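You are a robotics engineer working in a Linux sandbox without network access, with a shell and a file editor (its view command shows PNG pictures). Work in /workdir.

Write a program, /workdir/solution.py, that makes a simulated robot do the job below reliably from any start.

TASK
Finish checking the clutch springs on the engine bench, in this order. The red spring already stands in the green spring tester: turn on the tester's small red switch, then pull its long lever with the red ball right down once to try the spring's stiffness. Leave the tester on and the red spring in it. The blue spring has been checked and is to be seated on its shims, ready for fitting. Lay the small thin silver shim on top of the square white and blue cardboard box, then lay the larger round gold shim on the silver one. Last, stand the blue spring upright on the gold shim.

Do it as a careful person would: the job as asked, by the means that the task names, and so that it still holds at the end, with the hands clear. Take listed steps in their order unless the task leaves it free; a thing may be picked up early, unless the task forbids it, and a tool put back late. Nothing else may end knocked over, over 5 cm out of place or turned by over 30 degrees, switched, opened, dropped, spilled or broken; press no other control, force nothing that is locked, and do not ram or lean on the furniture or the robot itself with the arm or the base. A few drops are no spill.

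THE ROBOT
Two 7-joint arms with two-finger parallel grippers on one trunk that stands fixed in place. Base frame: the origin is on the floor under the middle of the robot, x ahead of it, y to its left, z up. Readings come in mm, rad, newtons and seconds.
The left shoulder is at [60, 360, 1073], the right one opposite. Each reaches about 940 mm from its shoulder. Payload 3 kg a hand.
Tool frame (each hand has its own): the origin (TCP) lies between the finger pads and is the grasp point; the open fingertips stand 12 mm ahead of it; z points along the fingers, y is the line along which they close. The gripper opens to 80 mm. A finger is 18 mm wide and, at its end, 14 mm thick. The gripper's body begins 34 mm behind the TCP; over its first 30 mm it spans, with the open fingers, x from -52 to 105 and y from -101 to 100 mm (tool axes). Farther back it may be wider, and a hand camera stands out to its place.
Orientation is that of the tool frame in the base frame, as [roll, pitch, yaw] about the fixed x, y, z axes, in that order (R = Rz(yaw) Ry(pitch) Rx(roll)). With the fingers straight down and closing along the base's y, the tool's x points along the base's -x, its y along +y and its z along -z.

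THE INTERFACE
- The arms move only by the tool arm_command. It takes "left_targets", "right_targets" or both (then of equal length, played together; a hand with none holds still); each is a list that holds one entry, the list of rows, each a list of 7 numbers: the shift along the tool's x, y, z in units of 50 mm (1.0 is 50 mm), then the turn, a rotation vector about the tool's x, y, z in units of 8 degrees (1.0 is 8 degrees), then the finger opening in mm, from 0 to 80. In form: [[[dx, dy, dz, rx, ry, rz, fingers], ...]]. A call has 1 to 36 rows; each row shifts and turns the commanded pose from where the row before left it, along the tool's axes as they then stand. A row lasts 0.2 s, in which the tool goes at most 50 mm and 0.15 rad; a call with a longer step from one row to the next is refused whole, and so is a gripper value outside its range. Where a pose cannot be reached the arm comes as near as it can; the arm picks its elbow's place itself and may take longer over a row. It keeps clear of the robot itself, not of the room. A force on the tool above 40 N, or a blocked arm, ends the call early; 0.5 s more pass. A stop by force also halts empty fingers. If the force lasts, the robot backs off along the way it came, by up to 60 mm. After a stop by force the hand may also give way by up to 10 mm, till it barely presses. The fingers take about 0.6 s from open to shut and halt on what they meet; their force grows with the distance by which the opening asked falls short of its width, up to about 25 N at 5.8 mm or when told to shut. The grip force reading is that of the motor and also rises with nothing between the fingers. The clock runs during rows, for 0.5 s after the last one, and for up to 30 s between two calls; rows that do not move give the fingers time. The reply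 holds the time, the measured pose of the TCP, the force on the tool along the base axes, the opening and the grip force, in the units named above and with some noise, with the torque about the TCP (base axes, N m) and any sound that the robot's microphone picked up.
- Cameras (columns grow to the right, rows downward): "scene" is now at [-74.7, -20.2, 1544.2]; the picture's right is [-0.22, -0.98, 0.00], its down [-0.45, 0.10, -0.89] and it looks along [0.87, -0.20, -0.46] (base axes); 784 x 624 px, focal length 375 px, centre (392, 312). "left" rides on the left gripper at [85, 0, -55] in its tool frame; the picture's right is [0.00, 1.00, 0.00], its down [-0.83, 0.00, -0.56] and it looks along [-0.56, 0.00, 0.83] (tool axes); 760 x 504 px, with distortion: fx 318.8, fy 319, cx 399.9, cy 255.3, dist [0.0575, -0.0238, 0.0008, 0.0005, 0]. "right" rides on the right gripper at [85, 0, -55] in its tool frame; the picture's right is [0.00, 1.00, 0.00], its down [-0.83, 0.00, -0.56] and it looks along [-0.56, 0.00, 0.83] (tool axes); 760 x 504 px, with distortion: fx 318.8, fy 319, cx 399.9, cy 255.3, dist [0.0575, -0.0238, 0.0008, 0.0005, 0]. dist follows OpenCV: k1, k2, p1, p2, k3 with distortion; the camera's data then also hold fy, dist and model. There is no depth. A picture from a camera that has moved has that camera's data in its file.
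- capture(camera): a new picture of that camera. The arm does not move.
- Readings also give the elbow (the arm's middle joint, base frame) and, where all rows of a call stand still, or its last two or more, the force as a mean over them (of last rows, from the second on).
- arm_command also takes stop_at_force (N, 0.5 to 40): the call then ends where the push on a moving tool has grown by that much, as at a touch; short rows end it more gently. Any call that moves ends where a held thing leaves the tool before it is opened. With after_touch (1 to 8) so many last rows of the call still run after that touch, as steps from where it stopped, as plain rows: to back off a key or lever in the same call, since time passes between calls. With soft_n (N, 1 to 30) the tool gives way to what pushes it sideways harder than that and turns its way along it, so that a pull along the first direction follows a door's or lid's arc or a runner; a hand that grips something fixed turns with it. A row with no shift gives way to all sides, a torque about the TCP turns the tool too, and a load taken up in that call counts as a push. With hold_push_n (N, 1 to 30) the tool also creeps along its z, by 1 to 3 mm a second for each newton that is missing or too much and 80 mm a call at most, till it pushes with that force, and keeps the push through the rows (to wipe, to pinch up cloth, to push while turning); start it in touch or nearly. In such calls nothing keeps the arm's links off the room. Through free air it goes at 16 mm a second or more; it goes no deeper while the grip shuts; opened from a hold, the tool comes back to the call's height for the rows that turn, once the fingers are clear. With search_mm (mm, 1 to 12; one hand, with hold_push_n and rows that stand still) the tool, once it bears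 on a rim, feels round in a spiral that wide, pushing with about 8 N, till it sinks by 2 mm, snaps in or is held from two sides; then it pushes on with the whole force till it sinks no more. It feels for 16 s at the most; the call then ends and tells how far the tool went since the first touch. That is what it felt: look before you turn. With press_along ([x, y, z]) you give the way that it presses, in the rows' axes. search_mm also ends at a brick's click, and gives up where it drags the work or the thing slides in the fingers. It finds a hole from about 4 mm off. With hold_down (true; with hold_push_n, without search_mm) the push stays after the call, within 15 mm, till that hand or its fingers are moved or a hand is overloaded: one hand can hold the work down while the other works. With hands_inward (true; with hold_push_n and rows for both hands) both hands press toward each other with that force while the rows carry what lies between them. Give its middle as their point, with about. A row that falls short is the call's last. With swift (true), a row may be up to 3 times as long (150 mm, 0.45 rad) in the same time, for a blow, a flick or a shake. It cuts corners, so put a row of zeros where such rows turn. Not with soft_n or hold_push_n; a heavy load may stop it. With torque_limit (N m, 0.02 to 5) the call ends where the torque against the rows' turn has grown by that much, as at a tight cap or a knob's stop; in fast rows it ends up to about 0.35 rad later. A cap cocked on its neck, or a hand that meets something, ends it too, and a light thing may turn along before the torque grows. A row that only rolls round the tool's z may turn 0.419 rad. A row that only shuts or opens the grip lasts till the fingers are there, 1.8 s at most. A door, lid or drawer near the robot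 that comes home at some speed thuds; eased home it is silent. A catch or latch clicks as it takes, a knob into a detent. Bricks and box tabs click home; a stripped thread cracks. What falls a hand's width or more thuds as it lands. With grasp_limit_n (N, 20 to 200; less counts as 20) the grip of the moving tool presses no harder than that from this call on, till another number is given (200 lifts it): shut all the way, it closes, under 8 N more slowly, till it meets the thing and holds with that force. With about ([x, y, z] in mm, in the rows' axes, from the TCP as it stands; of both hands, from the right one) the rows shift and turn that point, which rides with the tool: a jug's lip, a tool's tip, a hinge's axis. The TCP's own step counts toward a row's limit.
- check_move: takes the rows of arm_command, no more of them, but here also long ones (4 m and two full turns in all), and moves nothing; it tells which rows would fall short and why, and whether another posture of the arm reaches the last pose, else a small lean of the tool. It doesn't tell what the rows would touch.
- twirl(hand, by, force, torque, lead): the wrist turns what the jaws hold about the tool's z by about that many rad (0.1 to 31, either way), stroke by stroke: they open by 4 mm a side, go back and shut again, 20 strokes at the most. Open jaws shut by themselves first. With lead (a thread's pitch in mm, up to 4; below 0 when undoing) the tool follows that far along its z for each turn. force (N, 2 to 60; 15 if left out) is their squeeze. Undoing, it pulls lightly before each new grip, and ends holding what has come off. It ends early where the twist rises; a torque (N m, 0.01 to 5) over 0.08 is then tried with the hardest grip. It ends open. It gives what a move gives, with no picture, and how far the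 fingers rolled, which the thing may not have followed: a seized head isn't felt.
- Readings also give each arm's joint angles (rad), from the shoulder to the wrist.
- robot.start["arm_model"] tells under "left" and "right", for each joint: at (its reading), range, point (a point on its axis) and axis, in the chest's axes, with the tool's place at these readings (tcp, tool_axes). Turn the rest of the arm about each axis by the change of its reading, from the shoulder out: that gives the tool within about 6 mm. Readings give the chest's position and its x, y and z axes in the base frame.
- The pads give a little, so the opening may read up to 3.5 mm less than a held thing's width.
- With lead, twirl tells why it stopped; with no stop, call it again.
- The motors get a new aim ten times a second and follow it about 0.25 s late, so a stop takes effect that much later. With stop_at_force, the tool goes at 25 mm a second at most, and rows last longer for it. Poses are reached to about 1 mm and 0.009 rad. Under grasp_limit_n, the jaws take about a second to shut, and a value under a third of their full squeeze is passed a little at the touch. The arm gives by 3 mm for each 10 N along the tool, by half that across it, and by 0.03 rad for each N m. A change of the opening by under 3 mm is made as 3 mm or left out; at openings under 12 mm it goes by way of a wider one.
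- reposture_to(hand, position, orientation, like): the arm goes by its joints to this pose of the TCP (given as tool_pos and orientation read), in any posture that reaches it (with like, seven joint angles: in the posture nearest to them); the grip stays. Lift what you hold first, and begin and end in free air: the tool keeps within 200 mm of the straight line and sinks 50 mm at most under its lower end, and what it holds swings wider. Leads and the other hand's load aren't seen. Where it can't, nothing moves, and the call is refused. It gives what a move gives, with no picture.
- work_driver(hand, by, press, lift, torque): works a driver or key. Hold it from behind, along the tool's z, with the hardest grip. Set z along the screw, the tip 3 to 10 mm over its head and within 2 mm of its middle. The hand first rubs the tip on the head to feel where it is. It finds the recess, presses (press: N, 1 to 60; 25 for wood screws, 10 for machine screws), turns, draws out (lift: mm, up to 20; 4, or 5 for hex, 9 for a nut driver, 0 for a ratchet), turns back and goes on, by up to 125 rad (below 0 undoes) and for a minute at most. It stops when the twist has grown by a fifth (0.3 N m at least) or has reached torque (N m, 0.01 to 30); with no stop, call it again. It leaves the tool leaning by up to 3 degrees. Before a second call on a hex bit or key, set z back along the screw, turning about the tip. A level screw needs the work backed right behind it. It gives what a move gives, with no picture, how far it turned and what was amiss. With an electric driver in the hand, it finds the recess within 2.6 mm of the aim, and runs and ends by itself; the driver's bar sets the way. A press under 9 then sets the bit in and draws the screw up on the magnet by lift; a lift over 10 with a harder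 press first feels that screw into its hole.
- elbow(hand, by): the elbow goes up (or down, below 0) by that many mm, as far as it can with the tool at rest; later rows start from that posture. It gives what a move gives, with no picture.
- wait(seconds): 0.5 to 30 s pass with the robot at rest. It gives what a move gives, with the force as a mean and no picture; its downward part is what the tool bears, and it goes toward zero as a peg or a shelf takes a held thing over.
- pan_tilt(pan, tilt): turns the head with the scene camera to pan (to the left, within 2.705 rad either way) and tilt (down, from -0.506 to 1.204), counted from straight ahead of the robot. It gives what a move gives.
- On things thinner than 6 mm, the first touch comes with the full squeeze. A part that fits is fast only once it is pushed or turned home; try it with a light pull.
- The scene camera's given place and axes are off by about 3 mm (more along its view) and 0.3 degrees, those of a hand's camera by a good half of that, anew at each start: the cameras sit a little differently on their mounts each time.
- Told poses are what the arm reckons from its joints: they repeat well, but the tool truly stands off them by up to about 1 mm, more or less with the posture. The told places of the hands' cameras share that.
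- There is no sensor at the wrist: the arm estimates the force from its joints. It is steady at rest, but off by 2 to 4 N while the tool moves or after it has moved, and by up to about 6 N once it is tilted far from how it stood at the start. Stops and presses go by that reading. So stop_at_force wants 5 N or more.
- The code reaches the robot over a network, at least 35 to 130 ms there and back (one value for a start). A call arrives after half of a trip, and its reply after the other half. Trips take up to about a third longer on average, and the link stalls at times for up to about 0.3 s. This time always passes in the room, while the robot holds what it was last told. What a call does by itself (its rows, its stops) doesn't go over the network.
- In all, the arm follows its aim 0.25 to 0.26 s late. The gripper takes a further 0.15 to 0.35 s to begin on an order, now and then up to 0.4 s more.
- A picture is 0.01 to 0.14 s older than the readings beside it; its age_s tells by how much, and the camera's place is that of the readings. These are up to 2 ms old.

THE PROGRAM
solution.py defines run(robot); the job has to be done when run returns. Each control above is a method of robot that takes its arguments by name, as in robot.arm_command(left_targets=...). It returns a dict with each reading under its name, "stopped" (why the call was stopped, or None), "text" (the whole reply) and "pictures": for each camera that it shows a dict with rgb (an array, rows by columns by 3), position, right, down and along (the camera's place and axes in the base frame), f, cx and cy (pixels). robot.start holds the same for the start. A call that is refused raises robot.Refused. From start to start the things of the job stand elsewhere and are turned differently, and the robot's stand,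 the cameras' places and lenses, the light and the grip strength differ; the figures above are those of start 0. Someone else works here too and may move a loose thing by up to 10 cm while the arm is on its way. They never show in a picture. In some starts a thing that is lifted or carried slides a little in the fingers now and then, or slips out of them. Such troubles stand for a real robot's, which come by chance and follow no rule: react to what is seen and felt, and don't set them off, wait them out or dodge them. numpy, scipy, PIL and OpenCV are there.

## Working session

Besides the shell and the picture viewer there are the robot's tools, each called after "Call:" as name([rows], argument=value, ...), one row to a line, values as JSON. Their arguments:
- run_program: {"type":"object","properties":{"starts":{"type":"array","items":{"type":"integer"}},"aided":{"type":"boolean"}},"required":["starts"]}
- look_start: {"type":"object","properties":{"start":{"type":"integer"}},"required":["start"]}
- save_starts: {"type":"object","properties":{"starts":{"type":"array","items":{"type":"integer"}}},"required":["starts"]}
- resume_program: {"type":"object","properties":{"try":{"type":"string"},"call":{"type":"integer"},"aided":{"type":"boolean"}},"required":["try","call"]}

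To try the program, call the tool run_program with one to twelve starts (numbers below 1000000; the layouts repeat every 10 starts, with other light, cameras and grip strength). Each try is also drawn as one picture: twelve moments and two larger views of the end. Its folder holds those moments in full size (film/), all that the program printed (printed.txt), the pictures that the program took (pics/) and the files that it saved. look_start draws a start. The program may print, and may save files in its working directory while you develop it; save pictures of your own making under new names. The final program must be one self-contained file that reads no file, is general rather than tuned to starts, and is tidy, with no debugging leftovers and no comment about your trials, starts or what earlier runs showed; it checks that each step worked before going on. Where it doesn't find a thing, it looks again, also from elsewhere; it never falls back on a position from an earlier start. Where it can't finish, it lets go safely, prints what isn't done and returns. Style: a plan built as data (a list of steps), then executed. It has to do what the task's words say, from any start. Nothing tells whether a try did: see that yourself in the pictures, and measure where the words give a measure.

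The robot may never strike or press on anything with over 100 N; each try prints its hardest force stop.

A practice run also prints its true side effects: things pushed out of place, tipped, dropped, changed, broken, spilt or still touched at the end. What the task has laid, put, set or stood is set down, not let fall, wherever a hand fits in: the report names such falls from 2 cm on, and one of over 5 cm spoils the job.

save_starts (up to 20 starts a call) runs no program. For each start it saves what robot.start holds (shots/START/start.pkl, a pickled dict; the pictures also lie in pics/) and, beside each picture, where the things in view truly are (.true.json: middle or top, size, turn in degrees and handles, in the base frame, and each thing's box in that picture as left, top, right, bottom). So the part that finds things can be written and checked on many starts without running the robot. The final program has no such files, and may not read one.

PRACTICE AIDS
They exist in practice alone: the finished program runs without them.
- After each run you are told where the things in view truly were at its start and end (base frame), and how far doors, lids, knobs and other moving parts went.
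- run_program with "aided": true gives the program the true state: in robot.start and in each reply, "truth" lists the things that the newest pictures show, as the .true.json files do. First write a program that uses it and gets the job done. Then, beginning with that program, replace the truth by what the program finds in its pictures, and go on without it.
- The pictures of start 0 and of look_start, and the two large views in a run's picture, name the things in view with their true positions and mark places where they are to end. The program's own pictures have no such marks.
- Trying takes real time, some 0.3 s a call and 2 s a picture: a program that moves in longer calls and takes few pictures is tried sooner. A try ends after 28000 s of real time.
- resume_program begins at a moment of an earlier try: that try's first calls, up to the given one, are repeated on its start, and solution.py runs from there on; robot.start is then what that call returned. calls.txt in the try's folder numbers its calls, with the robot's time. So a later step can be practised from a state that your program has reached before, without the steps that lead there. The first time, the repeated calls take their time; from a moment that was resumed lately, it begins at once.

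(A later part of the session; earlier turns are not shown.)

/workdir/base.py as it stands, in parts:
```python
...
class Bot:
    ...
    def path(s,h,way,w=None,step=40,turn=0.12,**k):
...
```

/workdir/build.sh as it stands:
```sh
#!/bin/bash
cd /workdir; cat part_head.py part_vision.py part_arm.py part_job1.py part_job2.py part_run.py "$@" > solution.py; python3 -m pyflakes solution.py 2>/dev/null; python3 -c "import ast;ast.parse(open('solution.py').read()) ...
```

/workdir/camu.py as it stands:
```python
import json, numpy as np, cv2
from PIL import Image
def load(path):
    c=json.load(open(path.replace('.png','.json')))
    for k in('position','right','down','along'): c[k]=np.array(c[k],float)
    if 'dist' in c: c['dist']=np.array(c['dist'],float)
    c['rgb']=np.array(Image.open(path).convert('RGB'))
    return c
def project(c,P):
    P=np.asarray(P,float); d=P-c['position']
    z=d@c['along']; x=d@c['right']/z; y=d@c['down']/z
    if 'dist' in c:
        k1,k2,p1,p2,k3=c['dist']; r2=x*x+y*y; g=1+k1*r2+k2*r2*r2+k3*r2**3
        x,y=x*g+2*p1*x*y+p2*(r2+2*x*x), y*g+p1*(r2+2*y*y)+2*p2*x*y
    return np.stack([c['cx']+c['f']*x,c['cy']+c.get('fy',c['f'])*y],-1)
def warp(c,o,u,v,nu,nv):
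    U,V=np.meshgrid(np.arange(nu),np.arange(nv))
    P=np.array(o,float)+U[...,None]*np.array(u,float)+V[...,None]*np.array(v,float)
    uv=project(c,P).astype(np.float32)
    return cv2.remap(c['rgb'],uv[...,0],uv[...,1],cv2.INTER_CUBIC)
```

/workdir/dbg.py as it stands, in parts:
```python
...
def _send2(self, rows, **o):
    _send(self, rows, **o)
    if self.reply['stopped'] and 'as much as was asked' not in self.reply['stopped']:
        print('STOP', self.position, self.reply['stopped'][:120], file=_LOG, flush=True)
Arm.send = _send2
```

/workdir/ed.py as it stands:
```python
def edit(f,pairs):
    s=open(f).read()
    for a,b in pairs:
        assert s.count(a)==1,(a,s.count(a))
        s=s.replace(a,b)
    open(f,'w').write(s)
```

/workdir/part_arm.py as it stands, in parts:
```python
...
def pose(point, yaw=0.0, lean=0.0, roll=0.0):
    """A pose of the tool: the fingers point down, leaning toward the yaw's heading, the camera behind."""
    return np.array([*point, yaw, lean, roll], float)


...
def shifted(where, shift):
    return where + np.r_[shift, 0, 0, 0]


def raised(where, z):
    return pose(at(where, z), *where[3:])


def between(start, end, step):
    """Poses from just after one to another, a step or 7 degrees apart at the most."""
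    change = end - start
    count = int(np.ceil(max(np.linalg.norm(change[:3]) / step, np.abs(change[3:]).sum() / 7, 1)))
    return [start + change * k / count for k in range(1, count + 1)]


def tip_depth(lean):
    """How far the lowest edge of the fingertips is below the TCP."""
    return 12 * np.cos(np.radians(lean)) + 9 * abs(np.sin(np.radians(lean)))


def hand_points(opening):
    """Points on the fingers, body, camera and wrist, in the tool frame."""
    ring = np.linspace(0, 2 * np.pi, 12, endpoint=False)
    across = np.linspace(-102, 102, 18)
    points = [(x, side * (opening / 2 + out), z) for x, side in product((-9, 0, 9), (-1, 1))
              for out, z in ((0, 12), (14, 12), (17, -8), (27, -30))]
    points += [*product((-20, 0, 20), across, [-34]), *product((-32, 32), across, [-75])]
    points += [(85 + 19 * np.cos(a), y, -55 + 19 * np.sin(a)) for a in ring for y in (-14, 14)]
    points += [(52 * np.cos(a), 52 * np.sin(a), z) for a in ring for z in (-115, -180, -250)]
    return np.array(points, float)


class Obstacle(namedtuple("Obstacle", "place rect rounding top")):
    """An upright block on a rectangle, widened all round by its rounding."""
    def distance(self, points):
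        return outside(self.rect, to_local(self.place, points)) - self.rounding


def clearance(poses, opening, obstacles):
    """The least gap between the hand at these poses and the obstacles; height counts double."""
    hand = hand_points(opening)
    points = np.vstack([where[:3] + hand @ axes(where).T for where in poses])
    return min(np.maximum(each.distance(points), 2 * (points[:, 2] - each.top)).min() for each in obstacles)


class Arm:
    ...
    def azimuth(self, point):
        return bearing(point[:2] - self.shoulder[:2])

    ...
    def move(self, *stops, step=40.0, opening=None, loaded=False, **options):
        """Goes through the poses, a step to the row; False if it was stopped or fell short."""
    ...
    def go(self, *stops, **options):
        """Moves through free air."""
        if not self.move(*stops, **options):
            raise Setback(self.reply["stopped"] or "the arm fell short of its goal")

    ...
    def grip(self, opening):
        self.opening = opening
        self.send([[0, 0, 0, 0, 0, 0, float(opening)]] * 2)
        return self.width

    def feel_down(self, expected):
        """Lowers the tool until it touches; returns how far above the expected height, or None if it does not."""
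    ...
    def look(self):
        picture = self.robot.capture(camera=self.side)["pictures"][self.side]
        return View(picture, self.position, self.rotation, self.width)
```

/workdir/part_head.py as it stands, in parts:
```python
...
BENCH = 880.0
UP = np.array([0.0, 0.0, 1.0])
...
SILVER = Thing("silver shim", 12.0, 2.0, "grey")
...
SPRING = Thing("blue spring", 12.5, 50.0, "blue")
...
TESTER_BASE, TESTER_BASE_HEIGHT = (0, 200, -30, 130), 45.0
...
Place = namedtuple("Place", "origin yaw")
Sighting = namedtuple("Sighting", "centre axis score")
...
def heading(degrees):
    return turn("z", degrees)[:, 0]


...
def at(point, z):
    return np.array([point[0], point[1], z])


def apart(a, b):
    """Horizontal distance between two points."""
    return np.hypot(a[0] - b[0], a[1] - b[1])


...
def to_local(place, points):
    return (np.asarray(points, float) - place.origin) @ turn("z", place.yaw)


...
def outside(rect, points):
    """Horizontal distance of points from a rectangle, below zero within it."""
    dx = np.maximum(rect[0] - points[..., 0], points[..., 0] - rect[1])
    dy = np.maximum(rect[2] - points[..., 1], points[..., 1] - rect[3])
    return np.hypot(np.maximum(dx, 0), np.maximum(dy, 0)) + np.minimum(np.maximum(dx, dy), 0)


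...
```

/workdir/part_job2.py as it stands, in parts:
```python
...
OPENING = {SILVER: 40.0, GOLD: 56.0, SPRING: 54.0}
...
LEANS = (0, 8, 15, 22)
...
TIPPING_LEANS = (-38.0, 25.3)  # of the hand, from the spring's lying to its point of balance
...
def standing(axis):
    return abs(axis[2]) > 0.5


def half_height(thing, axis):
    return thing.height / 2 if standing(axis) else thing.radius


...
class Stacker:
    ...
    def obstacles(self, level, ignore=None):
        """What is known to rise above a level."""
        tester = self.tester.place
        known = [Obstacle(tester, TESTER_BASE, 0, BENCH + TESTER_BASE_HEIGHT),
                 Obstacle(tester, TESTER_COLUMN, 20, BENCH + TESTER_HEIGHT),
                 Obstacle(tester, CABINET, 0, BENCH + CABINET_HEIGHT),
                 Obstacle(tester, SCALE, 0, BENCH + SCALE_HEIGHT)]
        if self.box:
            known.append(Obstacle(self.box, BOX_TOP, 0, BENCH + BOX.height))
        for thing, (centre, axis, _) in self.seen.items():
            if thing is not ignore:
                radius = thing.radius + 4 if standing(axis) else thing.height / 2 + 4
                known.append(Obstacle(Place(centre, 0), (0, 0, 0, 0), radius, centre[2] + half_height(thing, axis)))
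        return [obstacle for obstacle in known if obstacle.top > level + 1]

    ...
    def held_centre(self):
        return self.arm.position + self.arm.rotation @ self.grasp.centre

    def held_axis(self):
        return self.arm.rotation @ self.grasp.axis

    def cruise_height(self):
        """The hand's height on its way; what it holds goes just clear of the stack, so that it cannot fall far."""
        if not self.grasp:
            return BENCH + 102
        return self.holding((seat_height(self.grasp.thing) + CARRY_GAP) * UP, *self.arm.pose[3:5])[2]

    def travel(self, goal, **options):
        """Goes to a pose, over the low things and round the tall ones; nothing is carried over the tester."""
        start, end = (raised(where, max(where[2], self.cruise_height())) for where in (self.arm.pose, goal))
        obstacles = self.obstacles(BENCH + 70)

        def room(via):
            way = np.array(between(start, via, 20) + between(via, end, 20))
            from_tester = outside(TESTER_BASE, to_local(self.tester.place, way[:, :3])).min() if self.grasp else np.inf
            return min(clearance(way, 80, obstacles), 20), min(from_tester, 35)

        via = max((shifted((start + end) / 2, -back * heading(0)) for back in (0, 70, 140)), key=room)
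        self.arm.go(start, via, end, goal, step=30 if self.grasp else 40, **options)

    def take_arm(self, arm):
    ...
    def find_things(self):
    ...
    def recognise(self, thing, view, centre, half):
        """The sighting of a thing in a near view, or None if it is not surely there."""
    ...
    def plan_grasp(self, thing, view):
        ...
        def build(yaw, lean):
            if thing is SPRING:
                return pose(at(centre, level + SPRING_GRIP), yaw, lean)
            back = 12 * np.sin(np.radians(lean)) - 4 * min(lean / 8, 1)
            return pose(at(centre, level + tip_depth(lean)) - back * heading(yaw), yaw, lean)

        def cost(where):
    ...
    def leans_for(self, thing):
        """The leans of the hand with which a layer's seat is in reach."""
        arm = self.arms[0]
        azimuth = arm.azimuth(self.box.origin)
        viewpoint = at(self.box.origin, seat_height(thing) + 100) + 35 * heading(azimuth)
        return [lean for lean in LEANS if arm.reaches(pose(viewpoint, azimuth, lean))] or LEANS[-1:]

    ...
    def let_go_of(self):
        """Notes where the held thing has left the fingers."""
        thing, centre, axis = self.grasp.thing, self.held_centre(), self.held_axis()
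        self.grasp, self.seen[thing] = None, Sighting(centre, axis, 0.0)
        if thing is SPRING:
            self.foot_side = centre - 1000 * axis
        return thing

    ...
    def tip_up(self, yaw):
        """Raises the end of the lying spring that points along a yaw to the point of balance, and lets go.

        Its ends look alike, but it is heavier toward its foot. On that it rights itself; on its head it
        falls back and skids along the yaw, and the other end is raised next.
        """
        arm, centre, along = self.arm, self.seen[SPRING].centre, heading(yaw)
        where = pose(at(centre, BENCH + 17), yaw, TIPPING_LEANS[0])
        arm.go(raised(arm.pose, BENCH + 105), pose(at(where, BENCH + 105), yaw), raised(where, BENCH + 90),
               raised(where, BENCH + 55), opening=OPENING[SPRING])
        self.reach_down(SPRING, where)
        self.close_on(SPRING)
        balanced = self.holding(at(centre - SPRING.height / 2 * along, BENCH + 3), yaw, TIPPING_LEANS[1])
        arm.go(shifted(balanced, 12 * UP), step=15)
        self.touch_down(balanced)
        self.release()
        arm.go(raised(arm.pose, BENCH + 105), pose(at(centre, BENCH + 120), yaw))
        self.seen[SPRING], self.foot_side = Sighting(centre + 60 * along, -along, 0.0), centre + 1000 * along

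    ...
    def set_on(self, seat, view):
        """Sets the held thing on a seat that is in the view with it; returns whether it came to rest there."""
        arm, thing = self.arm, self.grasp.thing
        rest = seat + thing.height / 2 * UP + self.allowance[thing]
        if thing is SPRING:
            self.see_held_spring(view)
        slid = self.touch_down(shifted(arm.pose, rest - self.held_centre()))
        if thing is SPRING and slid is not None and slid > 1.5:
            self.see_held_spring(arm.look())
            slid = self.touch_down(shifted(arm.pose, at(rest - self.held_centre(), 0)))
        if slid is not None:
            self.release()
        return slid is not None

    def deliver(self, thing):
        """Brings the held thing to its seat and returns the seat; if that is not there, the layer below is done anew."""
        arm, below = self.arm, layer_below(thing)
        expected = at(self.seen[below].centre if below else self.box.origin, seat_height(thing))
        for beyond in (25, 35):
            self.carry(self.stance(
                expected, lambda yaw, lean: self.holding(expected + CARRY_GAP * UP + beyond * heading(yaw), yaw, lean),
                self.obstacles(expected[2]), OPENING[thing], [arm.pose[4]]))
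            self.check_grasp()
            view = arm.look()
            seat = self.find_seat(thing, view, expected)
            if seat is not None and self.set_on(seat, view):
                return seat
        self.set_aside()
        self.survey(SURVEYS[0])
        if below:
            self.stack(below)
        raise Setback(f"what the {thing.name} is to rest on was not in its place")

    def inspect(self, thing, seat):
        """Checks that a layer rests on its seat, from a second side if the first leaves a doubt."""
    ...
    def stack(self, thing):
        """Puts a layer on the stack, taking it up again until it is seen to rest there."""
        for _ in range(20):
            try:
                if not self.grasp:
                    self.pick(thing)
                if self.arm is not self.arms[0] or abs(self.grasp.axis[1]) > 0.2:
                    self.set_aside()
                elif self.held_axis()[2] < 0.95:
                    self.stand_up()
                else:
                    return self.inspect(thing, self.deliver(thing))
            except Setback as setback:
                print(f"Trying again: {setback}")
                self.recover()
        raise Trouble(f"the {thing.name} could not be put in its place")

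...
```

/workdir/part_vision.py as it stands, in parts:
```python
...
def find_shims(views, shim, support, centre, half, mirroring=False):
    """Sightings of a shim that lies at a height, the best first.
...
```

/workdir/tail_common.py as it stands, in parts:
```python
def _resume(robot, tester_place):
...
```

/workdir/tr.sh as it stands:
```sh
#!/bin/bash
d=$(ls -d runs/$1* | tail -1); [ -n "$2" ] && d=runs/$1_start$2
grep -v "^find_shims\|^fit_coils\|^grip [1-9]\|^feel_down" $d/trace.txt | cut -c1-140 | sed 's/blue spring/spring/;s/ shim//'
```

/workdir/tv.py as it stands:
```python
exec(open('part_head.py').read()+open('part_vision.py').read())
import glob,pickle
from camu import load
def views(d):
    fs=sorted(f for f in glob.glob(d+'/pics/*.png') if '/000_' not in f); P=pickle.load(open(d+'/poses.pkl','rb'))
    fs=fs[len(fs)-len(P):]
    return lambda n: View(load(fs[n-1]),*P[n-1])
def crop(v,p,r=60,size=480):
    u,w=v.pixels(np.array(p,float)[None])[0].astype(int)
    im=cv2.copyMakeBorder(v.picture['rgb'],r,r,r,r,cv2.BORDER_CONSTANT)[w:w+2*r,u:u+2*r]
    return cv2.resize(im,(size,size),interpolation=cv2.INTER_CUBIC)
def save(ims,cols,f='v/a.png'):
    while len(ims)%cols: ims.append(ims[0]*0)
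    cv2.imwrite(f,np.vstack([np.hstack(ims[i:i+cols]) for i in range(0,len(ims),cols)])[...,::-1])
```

```bash
cd /workdir && for s in 48 54 47; do echo "== $s"; ./tr.sh 032 $s | grep -v "^measure\|^is_on\|find_layout"; done | sed 's/stopped in row/row/;s/(left hand): the held thing left the tool.*/LEFT/' | cut -c1-125
```

```text
== 48
press_down  -> [73.71,35.90]
find_things  -> None
recognise silver view11 [587. 104. 881.] 20 -> S([586. 105. 881.] up 0.71)
plan_grasp silver view11 -> [[586.7 104.4 893.9 -40.9  15.    0. ],40.00]
recognise silver view12 [586. 105. 881.] 10 -> S([586.5 105.5 881. ] up 0.47)
grip 0 -> 22.70
find_seat silver view13 [779.  57. 930.] -> [779.  57. 930.]
touch_down [779.6  57.6 944.  -22.9  15.    0. ] -> -0.44
recognise silver view14 [779.  57. 930.] 10 -> S([778.   57.5 931. ] up 0.57)
inspect silver [779.  57. 930.] -> None
recognise gold view15 [658. 229. 883.] 20 -> S([656.5 228.5 883. ] up 0.86)
plan_grasp gold view15 -> [[657.4 228.3 893.9 -12.4  15.    0. ],56.00]
recognise gold view16 [656.5 228.5 883. ] 10 -> S([656.5 228.5 883. ] up 0.87)
grip 0 -> 38.10
find_seat gold view17 [778.   57.5 932. ] -> [779.5  57.5 932. ]
touch_down [780.2  56.3 944.9 -22.8  15.    0. ] -> 0.80
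recognise gold view18 [779.5  57.5 932. ] 10 -> S([779.5  55.5 935. ] up 0.84)
inspect gold [779.5  57.5 932. ] -> None
recognise spring view19 [ 655.4 -162.9  905. ] 20 -> S([ 652.7 -161.6  905. ] up 0.78)
plan_grasp spring view19 -> [[ 652.7 -161.6  903.   -41.4   15.     0. ],54.00]
recognise spring view20 [ 652.7 -161.6  905. ] 10 -> S([ 653.3 -162.1  905. ] up 0.74)
grip 0 -> 24.60
see_held_spring view21 -> True
find_seat spring view22 [779.5  55.5 938. ] -> None
find_seat spring view23 [779.5  55.5 938. ] -> None
free_spot  -> [589.5 -45.9 880. ]
touch_down [587.9 -44.4 903.2 -37.5  15.    0. ] -> 21.80
recognise gold view27 [779.5  55.5 935. ] 20 -> S([793.5  82.  935. ] up 0.73)
plan_grasp gold view27 -> [[794.3  81.7 945.9 -20.8  15.    0. ],56.00]
recognise gold view28 [793.5  82.  935. ] 10 -> S([795.   81.5 933. ] up 0.72)
grip 0 -> 38.60
find_seat gold view29 [778.   57.5 932. ] -> None
find_seat gold view30 [778.   57.5 932. ] -> None
free_spot  -> [621.5 220.1 880. ]
touch_down [622.  220.  893.8 -14.   15.    0. ] -> 0.10
recognise silver view34 [778.   57.5 931. ] 20 -> S([791.5  74.5 931. ] up 0.62)
plan_grasp silver view34 -> [[792.3  74.2 943.9 -21.3  15.    0. ],40.00]
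recognise silver view35 [791.5  74.5 931. ] 10 -> S([791.5  74.5 931. ] up 0.55)
grip 0 -> 22.70
STOP [792.5  74.2 958.3] row 2 LEFT
recognise silver view36 [791.7  74.5 945.8] 20 -> S([791.7  74.5 931. ] up 0.63)
plan_grasp silver view36 -> [[792.5  74.2 943.9 -21.3  15.    0. ],40.00]
recognise silver view37 [791.7  74.5 931. ] 10 -> S([791.7  74.5 931. ] up 0.56)
grip 0 -> 1.90
recognise silver view38 [791.7  74.5 931. ] 20 -> S([799.2  77.5 931. ] up 0.61)
plan_grasp silver view38 -> [[799.6  76.7 943.9 -65.9  15.    0. ],40.00]
recognise silver view39 [799.2  77.5 931. ] 10 -> S([800.2  78.5 931. ] up 0.61)
grip 0 -> 0.00
recognise silver view40 [800.2  78.5 931. ] 20 -> S([787.2  70.  931. ] up 0.49)
plan_grasp silver view40 -> [[788.   69.7 943.9 -21.7  15.    0. ],40.00]
recognise silver view41 [787.2  70.  931. ] 10 -> S([786.7  70.5 931. ] up 0.53)
grip 0 -> 22.70
STOP [787.9  70.5 957. ] row 2 LEFT
recognise silver view42 [787.3  70.7 944.5] 20 -> S([787.3  70.2 931. ] up 0.54)
plan_grasp silver view42 -> [[788.1  69.9 943.9 -21.7  15.    0. ],40.00]
recognise silver view43 [787.3  70.2 931. ] 10 -> S([786.8  70.7 931. ] up 0.53)
grip 0 -> 22.70
STOP [787.   70.1 957.5] row 2 LEFT
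recognise silver view44 [786.1  70.4 944.7] 20 -> S([787.1  69.9 931. ] up 0.52)
plan_grasp silver view44 -> [[788.   69.6 943.9 -21.7  15.    0. ],40.00]
recognise silver view45 [787.1  69.9 931. ] 10 -> S([787.1  69.9 931. ] up 0.52)
grip 0 -> 22.70
STOP [787.5  69.7 955. ] row 2 LEFT
recognise silver view46 [787.   69.9 942.3] 20 -> S([787.5  69.9 931. ] up 0.54)
plan_grasp silver view46 -> [[788.4  69.6 943.9 -21.7  15.    0. ],40.00]
recognise silver view47 [787.5  69.9 931. ] 10 -> S([787.   69.9 931. ] up 0.54)
grip 0 -> 22.70
STOP [787.9  69.4 957.1] row 2 LEFT
recognise silver view48 [787.5  69.6 944.4] 20 -> S([787.5  69.1 931. ] up 0.54)
plan_grasp silver view48 -> [[788.3  68.8 943.9 -21.8  15.    0. ],40.00]
recognise silver view49 [787.5  69.1 931. ] 10 -> S([786.5  69.6 931. ] up 0.53)
grip 0 -> 0.00
recognise silver view50 [786.5  69.6 931. ] 20 -> S([801.5  83.6 931. ] up 0.62)
plan_grasp silver view50 -> [[801.8  82.8 943.9 -65.4  15.    0. ],40.00]
recognise silver view51 [801.5  83.6 931. ] 10 -> S([802.5  85.1 931. ] up 0.64)
STOP [802.9  85.3 943.3] row 2 LEFT
grip 0 -> 0.00
recognise silver view52 [802.5  85.1 931. ] 20 -> None
recognise silver view52 [802.5  85.1 931. ] 120 -> S([844.5  83.1 931. ] up 0.50)
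recognise silver view53 [844.5  83.1 931. ] 20 -> S([845.5  83.6 931. ] up 0.56)
plan_grasp silver view53 -> [[845.   83.7 944.5 -19.4  22.    0. ],40.00]
recognise silver view54 [845.5  83.6 931. ] 10 -> S([845.   84.1 931. ] up 0.49)
grip 0 -> 0.00
recognise silver view55 [845.   84.1 931. ] 20 -> S([854.5  84.1 931. ] up 0.56)
plan_grasp silver view55 -> [[854.   84.  944.5  10.8  22.    0. ],40.00]
recognise silver view56 [854.5  84.1 931. ] 10 -> S([854.5  83.6 931. ] up 0.47)
grip 0 -> 0.00
recognise silver view57 [854.5  83.6 931. ] 20 -> None
recognise silver view57 [854.5  83.6 931. ] 120 -> S([856.5 -32.4 881. ] up 0.47)
recognise silver view58 [854.5  83.6 931. ] 20 -> S([897.5  89.6 881. ] up 0.40)
recognise silver view62 [821. -27. 881.] 20 -> None
recognise silver view62 [821. -27. 881.] 120 -> S([887.  -3. 881.] up 0.54)
recognise silver view63 [756.  46. 931.] 20 -> None
recognise silver view63 [756.  46. 931.] 120 -> S([872. -15. 881.] up 0.42)
recognise silver view69 [750.  46. 931.] 20 -> None
recognise silver view69 [750.  46. 931.] 120 -> None
recognise silver view74 [806. -33. 881.] 20 -> None
recognise silver view74 [806. -33. 881.] 120 -> S([894.   0. 881.] up 0.53)
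== 54
press_down  -> [73.55,33.66]
find_things  -> None
recognise silver view11 [609. 190. 881.] 20 -> S([610.5 189.  881. ] up 0.72)
plan_grasp silver view11 -> [[611.4 188.7 893.9 -17.3  15.    0. ],40.00]
recognise silver view12 [610.5 189.  881. ] 10 -> S([610.5 189.  881. ] up 0.64)
grip 0 -> 0.00
recognise silver view13 [610.5 189.  881. ] 20 -> None
recognise silver view13 [610.5 189.  881. ] 120 -> S([534.5 133.  881. ] up 0.47)
recognise silver view14 [534.5 133.  881. ] 20 -> S([534.  132.5 881. ] up 0.68)
plan_grasp silver view14 -> [[534.8 132.8 893.9  19.4  15.    0. ],40.00]
recognise silver view15 [534.  132.5 881. ] 10 -> S([535.5 130.  881. ] up 0.62)
grip 0 -> 0.00
recognise silver view16 [535.5 130.  881. ] 20 -> S([537. 133. 881.] up 0.72)
plan_grasp silver view16 -> [[537.8 132.6 893.9 -25.4  15.    0. ],40.00]
recognise silver view17 [537. 133. 881.] 10 -> S([535.5 133.  881. ] up 0.48)
grip 0 -> 22.80
STOP [537.6 132.7 906.8] row 2 LEFT
recognise silver view18 [537.3 132.8 893.9] 20 -> S([542.3 134.3 881. ] up 0.69)
plan_grasp silver view18 -> [[543.2 133.9 893.9 -25.1  15.    0. ],40.00]
recognise silver view19 [542.3 134.3 881. ] 10 -> S([541.3 135.3 881. ] up 0.43)
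grip 0 -> 23.00
find_seat silver view20 [792.  70. 930.] -> [792.  70. 930.]
touch_down [792.3  69.3 942.7 -21.6  15.    0. ] -> 1.87
recognise silver view21 [792.  70. 930.] 10 -> S([790.   69.5 931. ] up 0.58)
inspect silver [792.  70. 930.] -> None
recognise gold view22 [481. 101. 883.] 20 -> S([482.5 100.  883. ] up 0.87)
plan_grasp gold view22 -> [[483.4  99.7 893.9 -16.6  15.    0. ],56.00]
recognise gold view23 [482.5 100.  883. ] 10 -> S([482.5  99.5 883. ] up 0.80)
STOP [482.9  99.5 894.5] row 9 (left hand): the force on the tool passed its limit at 40 N (the readings are from after the s
grip 0 -> 38.00
find_seat gold view24 [790.   69.5 932. ] -> [790.5  69.5 932. ]
touch_down [790.4  69.4 945.2 -21.7  15.    0. ] -> 1.15
recognise gold view25 [790.5  69.5 932. ] 10 -> S([790.  69. 935.] up 0.78)
inspect gold [790.5  69.5 932. ] -> None
recognise spring view26 [684.3 -93.9 905. ] 20 -> S([684.7 -93.1 905. ] up 0.78)
plan_grasp spring view26 -> [[684.7 -93.1 903.   -6.   15.    0. ],54.00]
recognise spring view27 [684.7 -93.1 905. ] 10 -> S([684.6 -94.1 905. ] up 0.72)
grip 0 -> 33.10
recognise spring view28 [684.6 -94.1 905. ] 20 -> S([684.1 -93.9 905. ] up 0.78)
plan_grasp spring view28 -> [[684.1 -93.9 903.   24.   15.    0. ],54.00]
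recognise spring view29 [684.1 -93.9 905. ] 10 -> S([687.1 -95.  905. ] up 0.64)
grip 0 -> 33.60
recognise spring view30 [684.1 -93.9 905. ] 20 -> S([684. -93. 905.] up 0.77)
plan_grasp spring view30 -> [[684. -93. 903. -21.  15.   0.],54.00]
recognise spring view31 [684. -93. 905.] 10 -> S([683.7 -93.6 905. ] up 0.72)
grip 0 -> 24.50
find_seat spring view32 [790.  69. 938.] -> [790.   68.5 938. ]
see_held_spring view32 -> True
touch_down [788.1  69.5 961.5 -21.7  15.    0. ] -> -0.20
recognise spring view33 [790.   68.5 938. ] 10 -> S([788.   68.4 963. ] up 0.76)
inspect spring [790.   68.5 938. ] -> None
== 47
press_down  -> [73.52,34.75]
find_things  -> None
recognise silver view11 [691. 132. 881.] 20 -> S([692.  130.5 881. ] up 0.76)
plan_grasp silver view11 -> [[691.6 130.3 894.5  25.   22.    0. ],40.00]
recognise silver view12 [692.  130.5 881. ] 10 -> S([692.  129.5 881. ] up 0.64)
grip 0 -> 0.00
recognise silver view13 [692.  130.5 881. ] 20 -> S([704.5 119.5 881. ] up 0.69)
plan_grasp silver view13 -> [[704.  119.7 894.5 -20.5  22.    0. ],40.00]
recognise silver view14 [704.5 119.5 881. ] 10 -> S([706.  119.5 881. ] up 0.44)
grip 0 -> 22.90
find_seat silver view15 [851. 255. 930.] -> [851. 255. 930.]
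touch_down [850.4 254.9 944.4  -7.6  22.    0. ] -> 0.61
recognise silver view16 [851. 255. 930.] 10 -> S([852. 255. 931.] up 0.53)
inspect silver [851. 255. 930.] -> None
recognise gold view17 [719. 194. 883.] 20 -> S([719. 194. 883.] up 0.87)
plan_grasp gold view17 -> [[718.5 194.  894.5   0.9  22.    0. ],56.00]
recognise gold view18 [719. 194. 883.] 10 -> S([719. 194. 883.] up 0.90)
grip 0 -> 38.30
find_seat gold view19 [852. 255. 932.] -> [852.5 254.  932. ]
touch_down [851.6 254.  947.   -7.6  22.    0. ] -> -0.10
recognise gold view20 [852.5 254.  932. ] 10 -> S([852.5 253.5 935. ] up 0.78)
inspect gold [852.5 254.  932. ] -> None
recognise spring view21 [622.2 -94.9 905. ] 20 -> S([620.7 -94.7 905. ] up 0.78)
plan_grasp spring view21 -> [[620.7 -94.7 903.  -39.   22.    0. ],54.00]
recognise spring view22 [620.7 -94.7 905. ] 10 -> S([622.6 -96.8 905. ] up 0.73)
grip 0 -> 24.60
STOP [659.8 -45.8 935. ] row 4 LEFT
recognise spring view23 [659.7 -45.8 937.2] 20 -> S([658.6 -86.9 892.5] 149 0.72)
recognise spring view24 [658.6 -86.9 892.5] 20 -> S([658.1 -86.8 892.5] -31 0.69)
plan_grasp spring view24 -> [[658.1 -86.8 903.  -31.4   0.    0. ],42.00]
recognise spring view25 [658.1 -86.8 892.5] 10 -> S([658.  -86.7 892.5] 149 0.70)
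grip 0 -> 24.60
free_spot  -> [624.4 288.3 880. ]
STOP [650.    2.4 935. ] row 5 LEFT
stand_up raised Setback('row 5 LEFT
recognise spring view26 [650.1   2.3 924.6] 20 -> None
recognise spring view26 [650.1   2.3 924.6] 120 -> S([725.5 -76.8 892.5] -18 0.71)
recognise spring view27 [725.5 -76.8 892.5] 20 -> S([753.9 -87.  892.5] -19 0.66)
recognise spring view28 [650.1   2.3 924.6] 20 -> None
recognise spring view28 [650.1   2.3 924.6] 120 -> None
recognise spring view32 [756.  -86.7 892.5] 20 -> S([754.5 -87.1 892.5] -18 0.69)
plan_grasp spring view32 -> [[754.5 -87.1 903.   -8.   15.    0. ],74.00]
recognise spring view33 [754.5 -87.1 892.5] 10 -> S([755.3 -87.  892.5] -18 0.66)
grip 0 -> 24.60
free_spot  -> [630.4 286.3 880. ]
touch_down [630.5 285.6 903.7 -79.4  15.    0. ] -> 3.40
recognise spring view34 [630.7 286.8 892.5] 10 -> S([630.3 289.9 892.5] 101 0.75)
grip 0 -> 24.60
touch_down [624.7 318.7 910.4 -79.1  25.3   0. ] -> 1.23
tip_up -79.08 -> None
stand_up  -> None
recognise spring view35 [641.6 231.  892.5] 20 -> S([650.6 196.  892.5] 101 0.73)
recognise spring view36 [650.6 196.  892.5] 20 -> S([650.9 195.3 892.5] 101 0.71)
plan_grasp spring view36 -> [[650.9 195.3 903.  -78.9   0.    0. ],42.00]
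recognise spring view37 [650.9 195.3 892.5] 10 -> S([650.9 195.3 892.5] -79 0.74)
grip 0 -> 24.60
free_spot  -> [630.4 286.3 880. ]
touch_down [630.4 286.3 902.9  90.5   0.    0. ] -> 0.20
recognise spring view38 [630.2 286.1 892.5] 10 -> S([631.  286.8 892.5] 91 0.67)
grip 0 -> 24.60
touch_down [630.6 315.7 910.3 -89.3  25.3   0. ] -> -0.46
tip_up -89.28 -> None
stand_up  -> None
recognise spring view39 [631.7 226.8 892.5] 20 -> None
recognise spring view39 [631.7 226.8 892.5] 120 -> S([634.3 326.3 905. ] up 0.66)
recognise spring view40 [634.3 326.3 905. ] 20 -> S([633.4 324.5 905. ] up 0.72)
plan_grasp spring view40 -> [[633.4 324.5 903.   -3.5  22.    0. ],54.00]
recognise spring view41 [633.4 324.5 905. ] 10 -> S([633.9 324.  905. ] up 0.78)
grip 0 -> 24.60
see_held_spring view42 -> True
find_seat spring view43 [852.5 253.5 938. ] -> [852.5 253.5 938. ]
see_held_spring view43 -> True
touch_down [853.9 253.6 961.9  -7.7  22.    0. ] -> -1.17
recognise spring view44 [852.5 253.5 938. ] 10 -> S([853.1 254.1 963. ] up 0.75)
inspect spring [852.5 253.5 938. ] -> None
```

```bash
cd /workdir && grep -h -A4 "^plan_grasp silver" runs/03[12]_start*/trace.txt | grep "^plan_grasp\|^feel_down\|^grip 0" | awk '/^plan/{printf "\n%s", $0; next}{printf " | %s", $0}' | sed 's/plan_grasp silver shim view[0-9]* -> //' | cut -c1-130 | head -40; grep -n "40 N" runs/032_start54/calls.txt | cut -c1-400; head -3 runs/032_start54/calls.txt | cut -c1-300; cat tail_common.py; cat tail3.py | head -30
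```

```text
[[634. 173. 892. -18.   0.   0.],40.00] | feel_down 892.00 -> 0.30 | grip 0 -> 23.10
[[ 661.  -135.   892.    20.5    0.     0. ],40.00] | feel_down 892.00 -> 0.30 | grip 0 -> 23.40
[[641.3 124.8 893.1   7.9   8.    0. ],40.00] | feel_down 893.14 -> -0.54 | grip 0 -> 23.10
[[607.7 193.3 893.1 -16.9   8.    0. ],40.00] | feel_down 893.14 -> 0.46 | grip 0 -> 23.30
[[614.  189.1 894.5 -17.1  22.    0. ],40.00] | feel_down 894.50 -> 0.50 | grip 0 -> 23.00
[[786.5  73.3 944.5 -21.5  22.    0. ],40.00] | feel_down 944.50 -> 0.30 | grip 0 -> 23.00
[[599.1 127.6 893.1 -23.3   8.    0. ],40.00] | feel_down 893.14 -> -0.04 | grip 0 -> 22.90
[[816.4 259.3 943.1  -7.6   8.    0. ],40.00] | feel_down 943.14 -> -0.34 | grip 0 -> 22.90
[[541.   46.  892.  -33.1   0.    0. ],40.00] | feel_down 892.00 -> 0.50 | grip 0 -> 23.20
[[691.6 130.3 894.5  25.   22.    0. ],40.00] | feel_down 894.50 -> 0.50 | grip 0 -> 0.00
[[704.  119.7 894.5 -20.5  22.    0. ],40.00] | feel_down 894.50 -> 0.50 | grip 0 -> 22.90
[[586.7 104.4 893.9 -40.9  15.    0. ],40.00] | feel_down 893.92 -> 0.18 | grip 0 -> 22.70
[[792.3  74.2 943.9 -21.3  15.    0. ],40.00] | feel_down 943.92 -> -0.42 | grip 0 -> 22.70
[[792.5  74.2 943.9 -21.3  15.    0. ],40.00] | feel_down 943.92 -> -0.62 | grip 0 -> 1.90
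[[799.6  76.7 943.9 -65.9  15.    0. ],40.00] | feel_down 943.92 -> -0.12 | grip 0 -> 0.00
[[788.   69.7 943.9 -21.7  15.    0. ],40.00] | feel_down 943.92 -> -0.52 | grip 0 -> 22.70
[[788.1  69.9 943.9 -21.7  15.    0. ],40.00] | feel_down 943.92 -> -0.22 | grip 0 -> 22.70
[[788.   69.6 943.9 -21.7  15.    0. ],40.00] | feel_down 943.92 -> -0.52 | grip 0 -> 22.70
[[788.4  69.6 943.9 -21.7  15.    0. ],40.00] | feel_down 943.92 -> -0.32 | grip 0 -> 22.70
[[788.3  68.8 943.9 -21.8  15.    0. ],40.00] | feel_down 943.92 -> -0.32 | grip 0 -> 0.00
[[801.8  82.8 943.9 -65.4  15.    0. ],40.00] | feel_down 943.92 -> -0.42
[[845.   83.7 944.5 -19.4  22.    0. ],40.00] | feel_down 944.50 -> -0.40
[[854.   84.  944.5  10.8  22.    0. ],40.00] | feel_down 944.50 -> -0.50
[[517.5  94.  892.  -30.2   0.    0. ],40.00] | feel_down 892.00 -> 0.50 | grip 0 -> 23.50
[[611.4 188.7 893.9 -17.3  15.    0. ],40.00] | feel_down 893.92 -> 0.68 | grip 0 -> 0.00
[[534.8 132.8 893.9  19.4  15.    0. ],40.00] | feel_down 893.92 -> 0.58 | grip 0 -> 0.00
[[537.8 132.6 893.9 -25.4  15.    0. ],40.00] | feel_down 893.92 -> 0.68 | grip 0 -> 22.80
[[543.2 133.9 893.9 -25.1  15.    0. ],40.00] | feel_down 893.92 -> 0.68 | grip 0 -> 23.00
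1 1.0 s arm_command
2 5.4 s arm_command
3 8.0 s arm_command

def _resume(robot, tester_place):
    left, right = Arm(robot, "left"), Arm(robot, "right")
    for a in (left, right):
        M = a.rotation @ np.diag([-1.0, 1.0, -1.0])
        yaw, pitch, _ = Rotation.from_matrix(M).as_euler("ZYX", degrees=True)
        a.pose = pose(a.position, yaw, -pitch); a.opening = a.width
    tester = Tester(right); tester.place = tester_place
    return Stacker([left, right], tester)

def run(robot):
    st = _resume(robot, Place(np.array([783., -171, 880]), 0.4))
    st.arm.opening = 80
    st.recover()
    st.find_things()
    st.seen[SILVER] = Sighting(np.array([792., 120, 931]), UP, 1); st.seen[GOLD] = Sighting(np.array([792.5, 119.5, 935]), UP, 1)
    old = st.seen[SPRING]
    st.arm.park()
    helper = Stacker([st.arms[1]], st.tester); helper.box = st.box; helper.overview = st.overview; helper.seen = dict(st.seen)
    helper.leans_for = lambda thing: (0, 8)
    helper.pick(SPRING); helper.set_aside(np.array([700., -270, 880])); helper.arm.park()
    print('moved', file=_LOG)
    try:
        st.stack(SPRING)
    except Trouble as t: print('TROUBLE', t)
    st.finish()
```

```bash
cd /workdir && grep -n "capture" runs/031_start43/calls.txt | sed -n 8,13p; grep "^measure" runs/031_start43/trace.txt; cat > tail7.py <<'E'

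def run(robot):
    st = _resume(robot, Place(np.array([729., -170, 880]), 0.4))
    st.arm.opening = 80
    st.find_things()
    arm = st.arm
    p = st.seen[SILVER].centre
    for rep in range(2):
      for lean, d in [(22,2),(22,0),(22,-2),(15,2.5),(15,0.5),(15,-1.5),(8,2.5),(8,0),(15,4.7),(22,4.3)]:
        yaw = arm.azimuth(p) + (0, 30)[rep]
        arm.go(raised(arm.pose, 955), pose(at(p, 955), yaw, lean), opening=40)
        v = arm.look()
        s = st.recognise(SILVER, v, p, 20) or st.recognise(SILVER, v, p, 120)
        if not s: print('lost'); return
        p = s.centre
        l = np.radians(lean)
        where = pose(at(p, BENCH + tip_depth(lean)) - (12*np.sin(l) - 9*np.cos(l) + d) * heading(yaw), yaw, lean)
        arm.go(raised(where, 940)); g = arm.feel_down(where[2]); w = arm.grip(0)
        ok = arm.move(shifted(arm.pose, 10*UP), step=8) and arm.move(shifted(arm.pose, [30,0,0]), arm.pose, step=30)
        w2 = arm.width
        if w2 > 15: arm.feel_down(where[2])
        arm.grip(40)
        print(lean, d, 'at', p.round(1), 'gap', round(g,1), 'w', w, w2, ok)
E
./build.sh dbg.py tail_common.py tail7.py
```

```text
52:52 106.7 s capture
54:54 110.0 s capture
56:56 113.1 s capture
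58:58 121.3 s capture
60:60 123.9 s capture
67:67 136.1 s capture
measure P([ 730. -173.  880.] -0.0) -> True
```

Call:
resume_program(try="031_start43", call=56)

```text
start 43: the program ran to its end; ended at 163 s after 30 calls; force stops 0; side effects: none; picture: runs/033_start43/film.png
truly, at the start (base frame, mm): spring tester switch middle [718.0, -170.0, 902.0], turned to 0.0 degrees (shut 0.0, open 90.0); spring tester lever middle [822.0, -165.0, 1183.0], turned to -0.0 degrees (shut 0.0, open 80.0); 2.00 mm valve shim middle [605.0, 195.0, 881.0], turned 164.0 degrees; clutch kit box middle [752.0, 109.0, 905.0], turned 20.0 degrees; ride height shim middle [646.0, 377.0, 883.0], turned 118.0 degrees; clutch spring middle [587.0, -89.0, 892.0], turned 43.0 degrees
truly, at the end (base frame, mm): spring tester switch middle [718.0, -170.0, 902.0], turned to 90.0 degrees (shut 0.0, open 90.0); spring tester lever middle [822.0, -165.0, 1183.0], turned to -0.0 degrees (shut 0.0, open 80.0); 2.00 mm valve shim middle [605.0, 194.0, 881.0], turned 163.0 degrees; clutch kit box middle [752.0, 109.0, 905.0], turned 20.0 degrees; ride height shim middle [646.0, 377.0, 883.0], turned 118.0 degrees; clutch spring middle [587.0, -89.0, 892.0], turned 43.0 degrees; valves drawer middle [637.0, 285.0, 724.0], slid to 0.0 (shut 0.0, open 377.0); upper coils middle [587.0, -89.0, 917.0], slid to -0.0 (shut 0.0, open 14.0); ink pad middle [740.0, 496.0, 888.0], turned -90.0 degrees; buckets drawer middle [637.0, 285.0, 638.0], slid to 0.0 (shut 0.0, open 377.0); upper coils middle [830.0, -120.0, 967.0], slid to -0.0 (shut 0.0, open 14.0); clutch spring middle [830.0, -120.0, 942.0], turned 90.0 degrees; 2.50 drawer middle [992.0, 182.0, 981.0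], slid to 0.0 (shut 0.0, open 115.0); 2.20 drawer middle [992.0, 182.0, 908.0], slid to 0.0 (shut 0.0, open 115.0); job card pad middle [550.0, 576.0, 884.0], turned -94.0 degrees; cylinder head middle [583.0, -470.0, 925.0], turned 98.0 degrees
truly, parts that move: spring tester switch turns from 0 (shut) to 90 (open) degrees: 0 at the start, 0 to 90 on the way, 90 at the end; spring tester lever turns from 0 (shut) to 80 (open) degrees: -0 at the start, -0 to 73.1 on the way, -0 at the end; upper coils slides from 0 (shut) to 14 (open) mm: -0 at the start, -0 to 14 on the way, -0 at the end; spring tester ram slides from 0 (shut) to 55 (open) mm: -0 at the start, -0 to 50.2 on the way, -0 at the end; keys drawer slides from 0 (shut) to 377 (open) mm: 0 at the start, 0 to 0 on the way, 0 at the end; spanners drawer slides from 0 (shut) to 377 (open) mm: 0 at the start, 0 to 0 on the way, 0 at the end; 2.55 drawer slides from 0 (shut) to 115 (open) mm: -0 at the start, -0 to -0 on the way, -0 at the end; 2.25 drawer slides from 0 (shut) to 115 (open) mm: -0 at the start, -0 to -0 on the way, -0 at the end
22 2 at [604.  194.5 881. ] gap 0.4 w 23.3 23.3 True
22 0 at [604.5 194.  881. ] gap 0.5 w 23.3 23.3 True
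lost
```

```bash
cd /workdir && cat > t_g.py <<'E'
exec(open('tv.py').read())
import pickle
d='runs/033_start43'; V=views(d); P=pickle.load(open(d+'/poses.pkl','rb'))
ims=[]
for n in range(len(P)-2,len(P)+1):
    v=V(n); p,R,w=P[n-1]
    c=np.array([604.5,194,882.])
    print(n,p.round(1),w,[(s.centre,round(float(s.score),2)) for s in find_shims([v],SILVER,880,c,20)])
    ims.append(crop(v,c,60,300))
save(ims,3)
E
python3 t_g.py
```

```text
4 [605.6 192.  954.2] 40.0 [(array([604. , 194.5, 881. ]), 0.35)]
5 [604.3 194.5 954.4] 40.3 [(array([604.5, 194. , 881. ]), 0.33)]
6 [604.8 193.3 955.1] 40.3 [(array([607.5, 193. , 881. ]), 0.32)]
```

View /workdir/v/a.png

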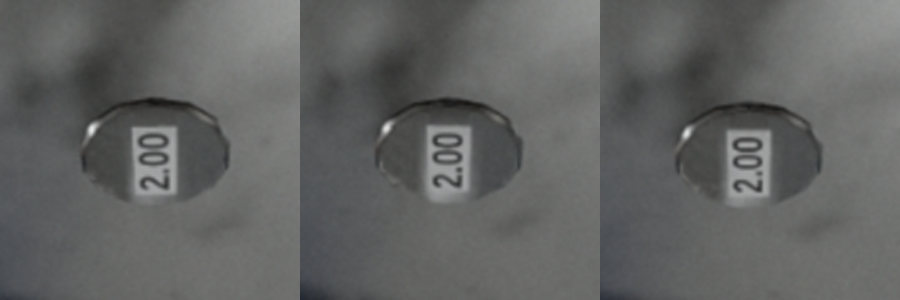

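```bash
cd /workdir && sed -i 's/pose(at(p, 955), yaw, lean), opening=40)/pose(at(p, 975), yaw, 0), opening=40)/' tail7.py && ./build.sh dbg.py tail_common.py tail7.py
```

```text
(no output)
```

Call:
resume_program(try="031_start43", call=56)

```text
start 43: the program ran to its end; ended at 473 s after 224 calls; force stops 0; side effects: none; picture: runs/034_start43/film.png
truly, at the start (base frame, mm): spring tester switch middle [718.0, -170.0, 902.0], turned to 0.0 degrees (shut 0.0, open 90.0); spring tester lever middle [822.0, -165.0, 1183.0], turned to -0.0 degrees (shut 0.0, open 80.0); 2.00 mm valve shim middle [605.0, 195.0, 881.0], turned 164.0 degrees; clutch kit box middle [752.0, 109.0, 905.0], turned 20.0 degrees; ride height shim middle [646.0, 377.0, 883.0], turned 118.0 degrees; clutch spring middle [587.0, -89.0, 892.0], turned 43.0 degrees
truly, at the end (base frame, mm): spring tester switch middle [718.0, -170.0, 902.0], turned to 90.0 degrees (shut 0.0, open 90.0); spring tester lever middle [822.0, -165.0, 1183.0], turned to -0.0 degrees (shut 0.0, open 80.0); 2.00 mm valve shim middle [584.0, 174.0, 881.0], turned 161.0 degrees; clutch kit box middle [752.0, 109.0, 905.0], turned 20.0 degrees; ride height shim middle [646.0, 377.0, 883.0], turned 118.0 degrees; clutch spring middle [587.0, -89.0, 892.0], turned 43.0 degrees; valves drawer middle [637.0, 285.0, 724.0], slid to 0.0 (shut 0.0, open 377.0); upper coils middle [587.0, -89.0, 917.0], slid to -0.0 (shut 0.0, open 14.0); buckets drawer middle [637.0, 285.0, 638.0], slid to 0.0 (shut 0.0, open 377.0); ink pad middle [740.0, 496.0, 888.0], turned -90.0 degrees; cams drawer middle [637.0, 285.0, 551.0], slid to 0.0 (shut 0.0, open 377.0); clutch spring middle [830.0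, -120.0, 942.0], turned 90.0 degrees; upper coils middle [830.0, -120.0, 967.0], slid to -0.0 (shut 0.0, open 14.0); cylinder head middle [583.0, -470.0, 925.0], turned 98.0 degrees; job card pad middle [550.0, 576.0, 884.0], turned -94.0 degrees; 2.20 drawer middle [992.0, 182.0, 908.0], slid to 0.0 (shut 0.0, open 115.0)
truly, parts that move: spring tester switch turns from 0 (shut) to 90 (open) degrees: 0 at the start, 0 to 90 on the way, 90 at the end; spring tester lever turns from 0 (shut) to 80 (open) degrees: -0 at the start, -0 to -0 on the way, -0 at the end; upper coils slides from 0 (shut) to 14 (open) mm: -0 at the start, -0 to -0 on the way, -0 at the end; spring tester ram slides from 0 (shut) to 55 (open) mm: -0 at the start, -0 to -0 on the way, -0 at the end; valves drawer slides from 0 (shut) to 377 (open) mm: 0 at the start, 0 to 0 on the way, 0 at the end; buckets drawer slides from 0 (shut) to 377 (open) mm: 0 at the start, 0 to 0 on the way, 0 at the end; 2.50 drawer slides from 0 (shut) to 115 (open) mm: 0 at the start, 0 to 0 on the way, 0 at the end; 2.20 drawer slides from 0 (shut) to 115 (open) mm: 0 at the start, 0 to 0 on the way, 0 at the end
22 2 at [605.5 194.5 881. ] gap 0.4 w 23.3 23.3 True
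22 0 at [606.  194.5 881. ] gap 0.6 w 23.3 23.3 True
22 -2 at [605.  193.5 881. ] gap 0.4 w 22.9 22.9 True
15 2.5 at [604.5 193.  881. ] gap 0.4 w 23.3 23.3 True
15 0.5 at [605. 193. 881.] gap 0.4 w 23.3 23.3 True
15 -1.5 at [604. 193. 881.] gap 0.5 w 23.3 23.3 True
8 2.5 at [603.  192.5 881. ] gap 0.4 w 23.3 23.3 True
8 0 at [602.5 192.  881. ] gap 0.5 w 23.3 23.3 True
15 4.7 at [603.5 191.5 881. ] gap 0.3 w 23.3 23.3 True
22 4.3 at [603.5 191.  881. ] gap 0.2 w 23.3 23.3 True
22 2 at [602.5 190.5 881. ] gap 0.2 w 23.3 23.3 True
22 0 at [603. 189. 881.] gap 0.2 w 23.3 23.3 True
22 -2 at [603.5 187.5 881. ] gap 0.3 w 0.0 0.0 True
15 2.5 at [583.  182.5 881. ] gap 0.3 w 23.3 23.3 True
15 0.5 at [584. 182. 881.] gap 0.5 w 23.3 23.3 True
15 -1.5 at [584. 180. 881.] gap 0.4 w 23.3 23.3 True
8 2.5 at [584. 179. 881.] gap 0.3 w 23.3 23.3 True
8 0 at [584.5 177.5 881. ] gap 0.5 w 23.3 23.3 True
15 4.7 at [585.5 176.5 881. ] gap 0.3 w 23.3 23.3 True
22 4.3 at [586.5 174.5 881. ] gap 0.6 w 22.9 22.9 True
```

```bash
cd /workdir && cat > /tmp/e.py <<'E'
import sys; sys.path.insert(0,'/workdir')
from ed import edit
edit('part_job2.py',[
("""    return thing.height / 2 if standing(axis) else thing.radius
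""","""    return thing.height / 2 * abs(axis[2]) + thing.radius * np.hypot(*axis[:2])
"""),
('''        """Goes to a pose, over the low things and round the tall ones; nothing is carried over the tester."""
        start, end = (raised(where, max(where[2], self.cruise_height())) for where in (self.arm.pose, goal))
        obstacles = self.obstacles(BENCH + 70)

        def room(via):
            way = np.array(between(start, via, 20) + between(via, end, 20))
            from_tester = outside(TESTER_BASE, to_local(self.tester.place, way[:, :3])).min() if self.grasp else np.inf
            return min(clearance(way, 80, obstacles), 20), min(from_tester, 35)

        via = max((shifted((start + end) / 2, -back * heading(0)) for back in (0, 70, 140)), key=room)
        self.arm.go(start, via, end, goal, step=30 if self.grasp else 40, **options)
''','''        """Goes to a pose, over the low things and round the tall ones; a load avoids the tester and the stack."""
        start, end = (raised(where, max(where[2], self.cruise_height())) for where in (self.arm.pose, goal))
        obstacles, zones = self.obstacles(BENCH + 70), []
        if self.grasp:
            zones = [post(centre, 33, 0) for centre, _, _ in self.seen.values() if apart(centre, start) > 33]
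            zones.append(Obstacle(self.tester.place, TESTER_BASE, 35, 0))

        def room(via):
            way = np.array([start, *between(start, via, 15), *between(via, end, 15)])
            intrusion = sum(max(-zone.distance(way[:, :3]).min(), 0) for zone in zones)
            return min(clearance(way, 80, obstacles), 20), -intrusion

        vias = [shifted((start + end) / 2, -back * heading(0)) for back in (0, 70, 140)]
        vias += filter(self.arm.reaches, (shifted(end, 50 * heading(end[3] + side)) for side in (90, -90)))
        self.arm.go(start, max(vias, key=room), end, goal, step=30 if self.grasp else 40, **options)
'''),
("known.append(Obstacle(Place(centre, 0), (0, 0, 0, 0), radius, centre[2] + half_height(thing, axis)))",
 "known.append(post(centre, radius, centre[2] + half_height(thing, axis)))"),
('''            back = 12 * np.sin(np.radians(lean)) - 4 * min(lean / 8, 1)
            return pose(at(centre, level + tip_depth(lean)) - back * heading(yaw), yaw, lean)
''','''            return pose(at(centre, level + tip_depth(lean)) - pinch_offset(lean, thing.height) * heading(yaw), yaw, lean)
'''),
('''        """The leans of the hand with which a layer's seat is in reach."""
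        arm = self.arms[0]
''','''        """The leans with which to grasp a layer so that its seat is in reach; the thin shim may be laid atilt."""
        if thing is SILVER:
            return LEANS
        arm = self.arms[0]
'''),
("BENCH + 3), yaw, TIPPING_LEANS[1])","BENCH), yaw, TIPPING_LEANS[1])"),
("rest = seat + thing.height / 2 * UP + self.allowance[thing]","rest = seat + half_height(thing, self.held_axis()) * UP + self.allowance[thing]"),
('''        for beyond in (25, 35):
''','''        for beyond in (35, 25):
'''),
("self.obstacles(expected[2]), OPENING[thing], [arm.pose[4]]))","self.obstacles(expected[2]), OPENING[thing], LEANS if thing is SILVER else [arm.pose[4]]))"),
("elif self.held_axis()[2] < 0.95:","elif thing is SPRING and self.held_axis()[2] < 0.95:"),
("thing, centre, axis = self.grasp.thing, self.held_centre(), self.held_axis()\n        self.grasp, self.seen[thing] = None, Sighting(centre, axis, 0.0)",
 "thing, centre, axis = self.grasp.thing, self.held_centre(), self.held_axis()\n        self.grasp, self.seen[thing] = None, Sighting(centre, axis, 0.0)"),
])
edit('part_arm.py',[
('''def hand_points(opening):''','''def pinch_offset(lean, thickness):
    """How far ahead of the TCP leaning fingertips, set on a top, take a flat thing most surely."""
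    slope = np.radians(lean)
    lowest_edge = 12 * np.sin(slope) - 9 * np.cos(slope)
    return lowest_edge + min(0.3 * thickness / max(np.tan(slope), 1e-3), 9)


def hand_points(opening):'''),
('''def clearance(poses''','''def post(centre, radius, top):
    return Obstacle(Place(centre, 0), (0, 0, 0, 0), radius, top)


def clearance(poses'''),
])
edit('dbg.py',[("self.reply['stopped'][:120]","self.reply['stopped'][:60] if 'left the tool' in self.reply['stopped'] else self.reply['text'][:900]")])
E
python3 /tmp/e.py && ./build.sh dbg.py && cat > tr.sh <<'E'
#!/bin/bash
d=$(ls -d runs/$1* | tail -1); [ -n "$2" ] && d=runs/$1_start$2
grep -v "^find_shims\|^fit_coils\|^grip [1-9]\|^feel_down\|^measure\|^is_on\|^find_layout\|^find_things\|^inspect.*None" $d/trace.txt | sed 's/blue spring/spring/;s/ shim//;s/stopped in row/row/;s/(left hand): the held thing left the tool.*/LEFT/;s/^recognise/rec/;s/  */ /g' | cut -c1-120
E
```

```text
(no output)
```

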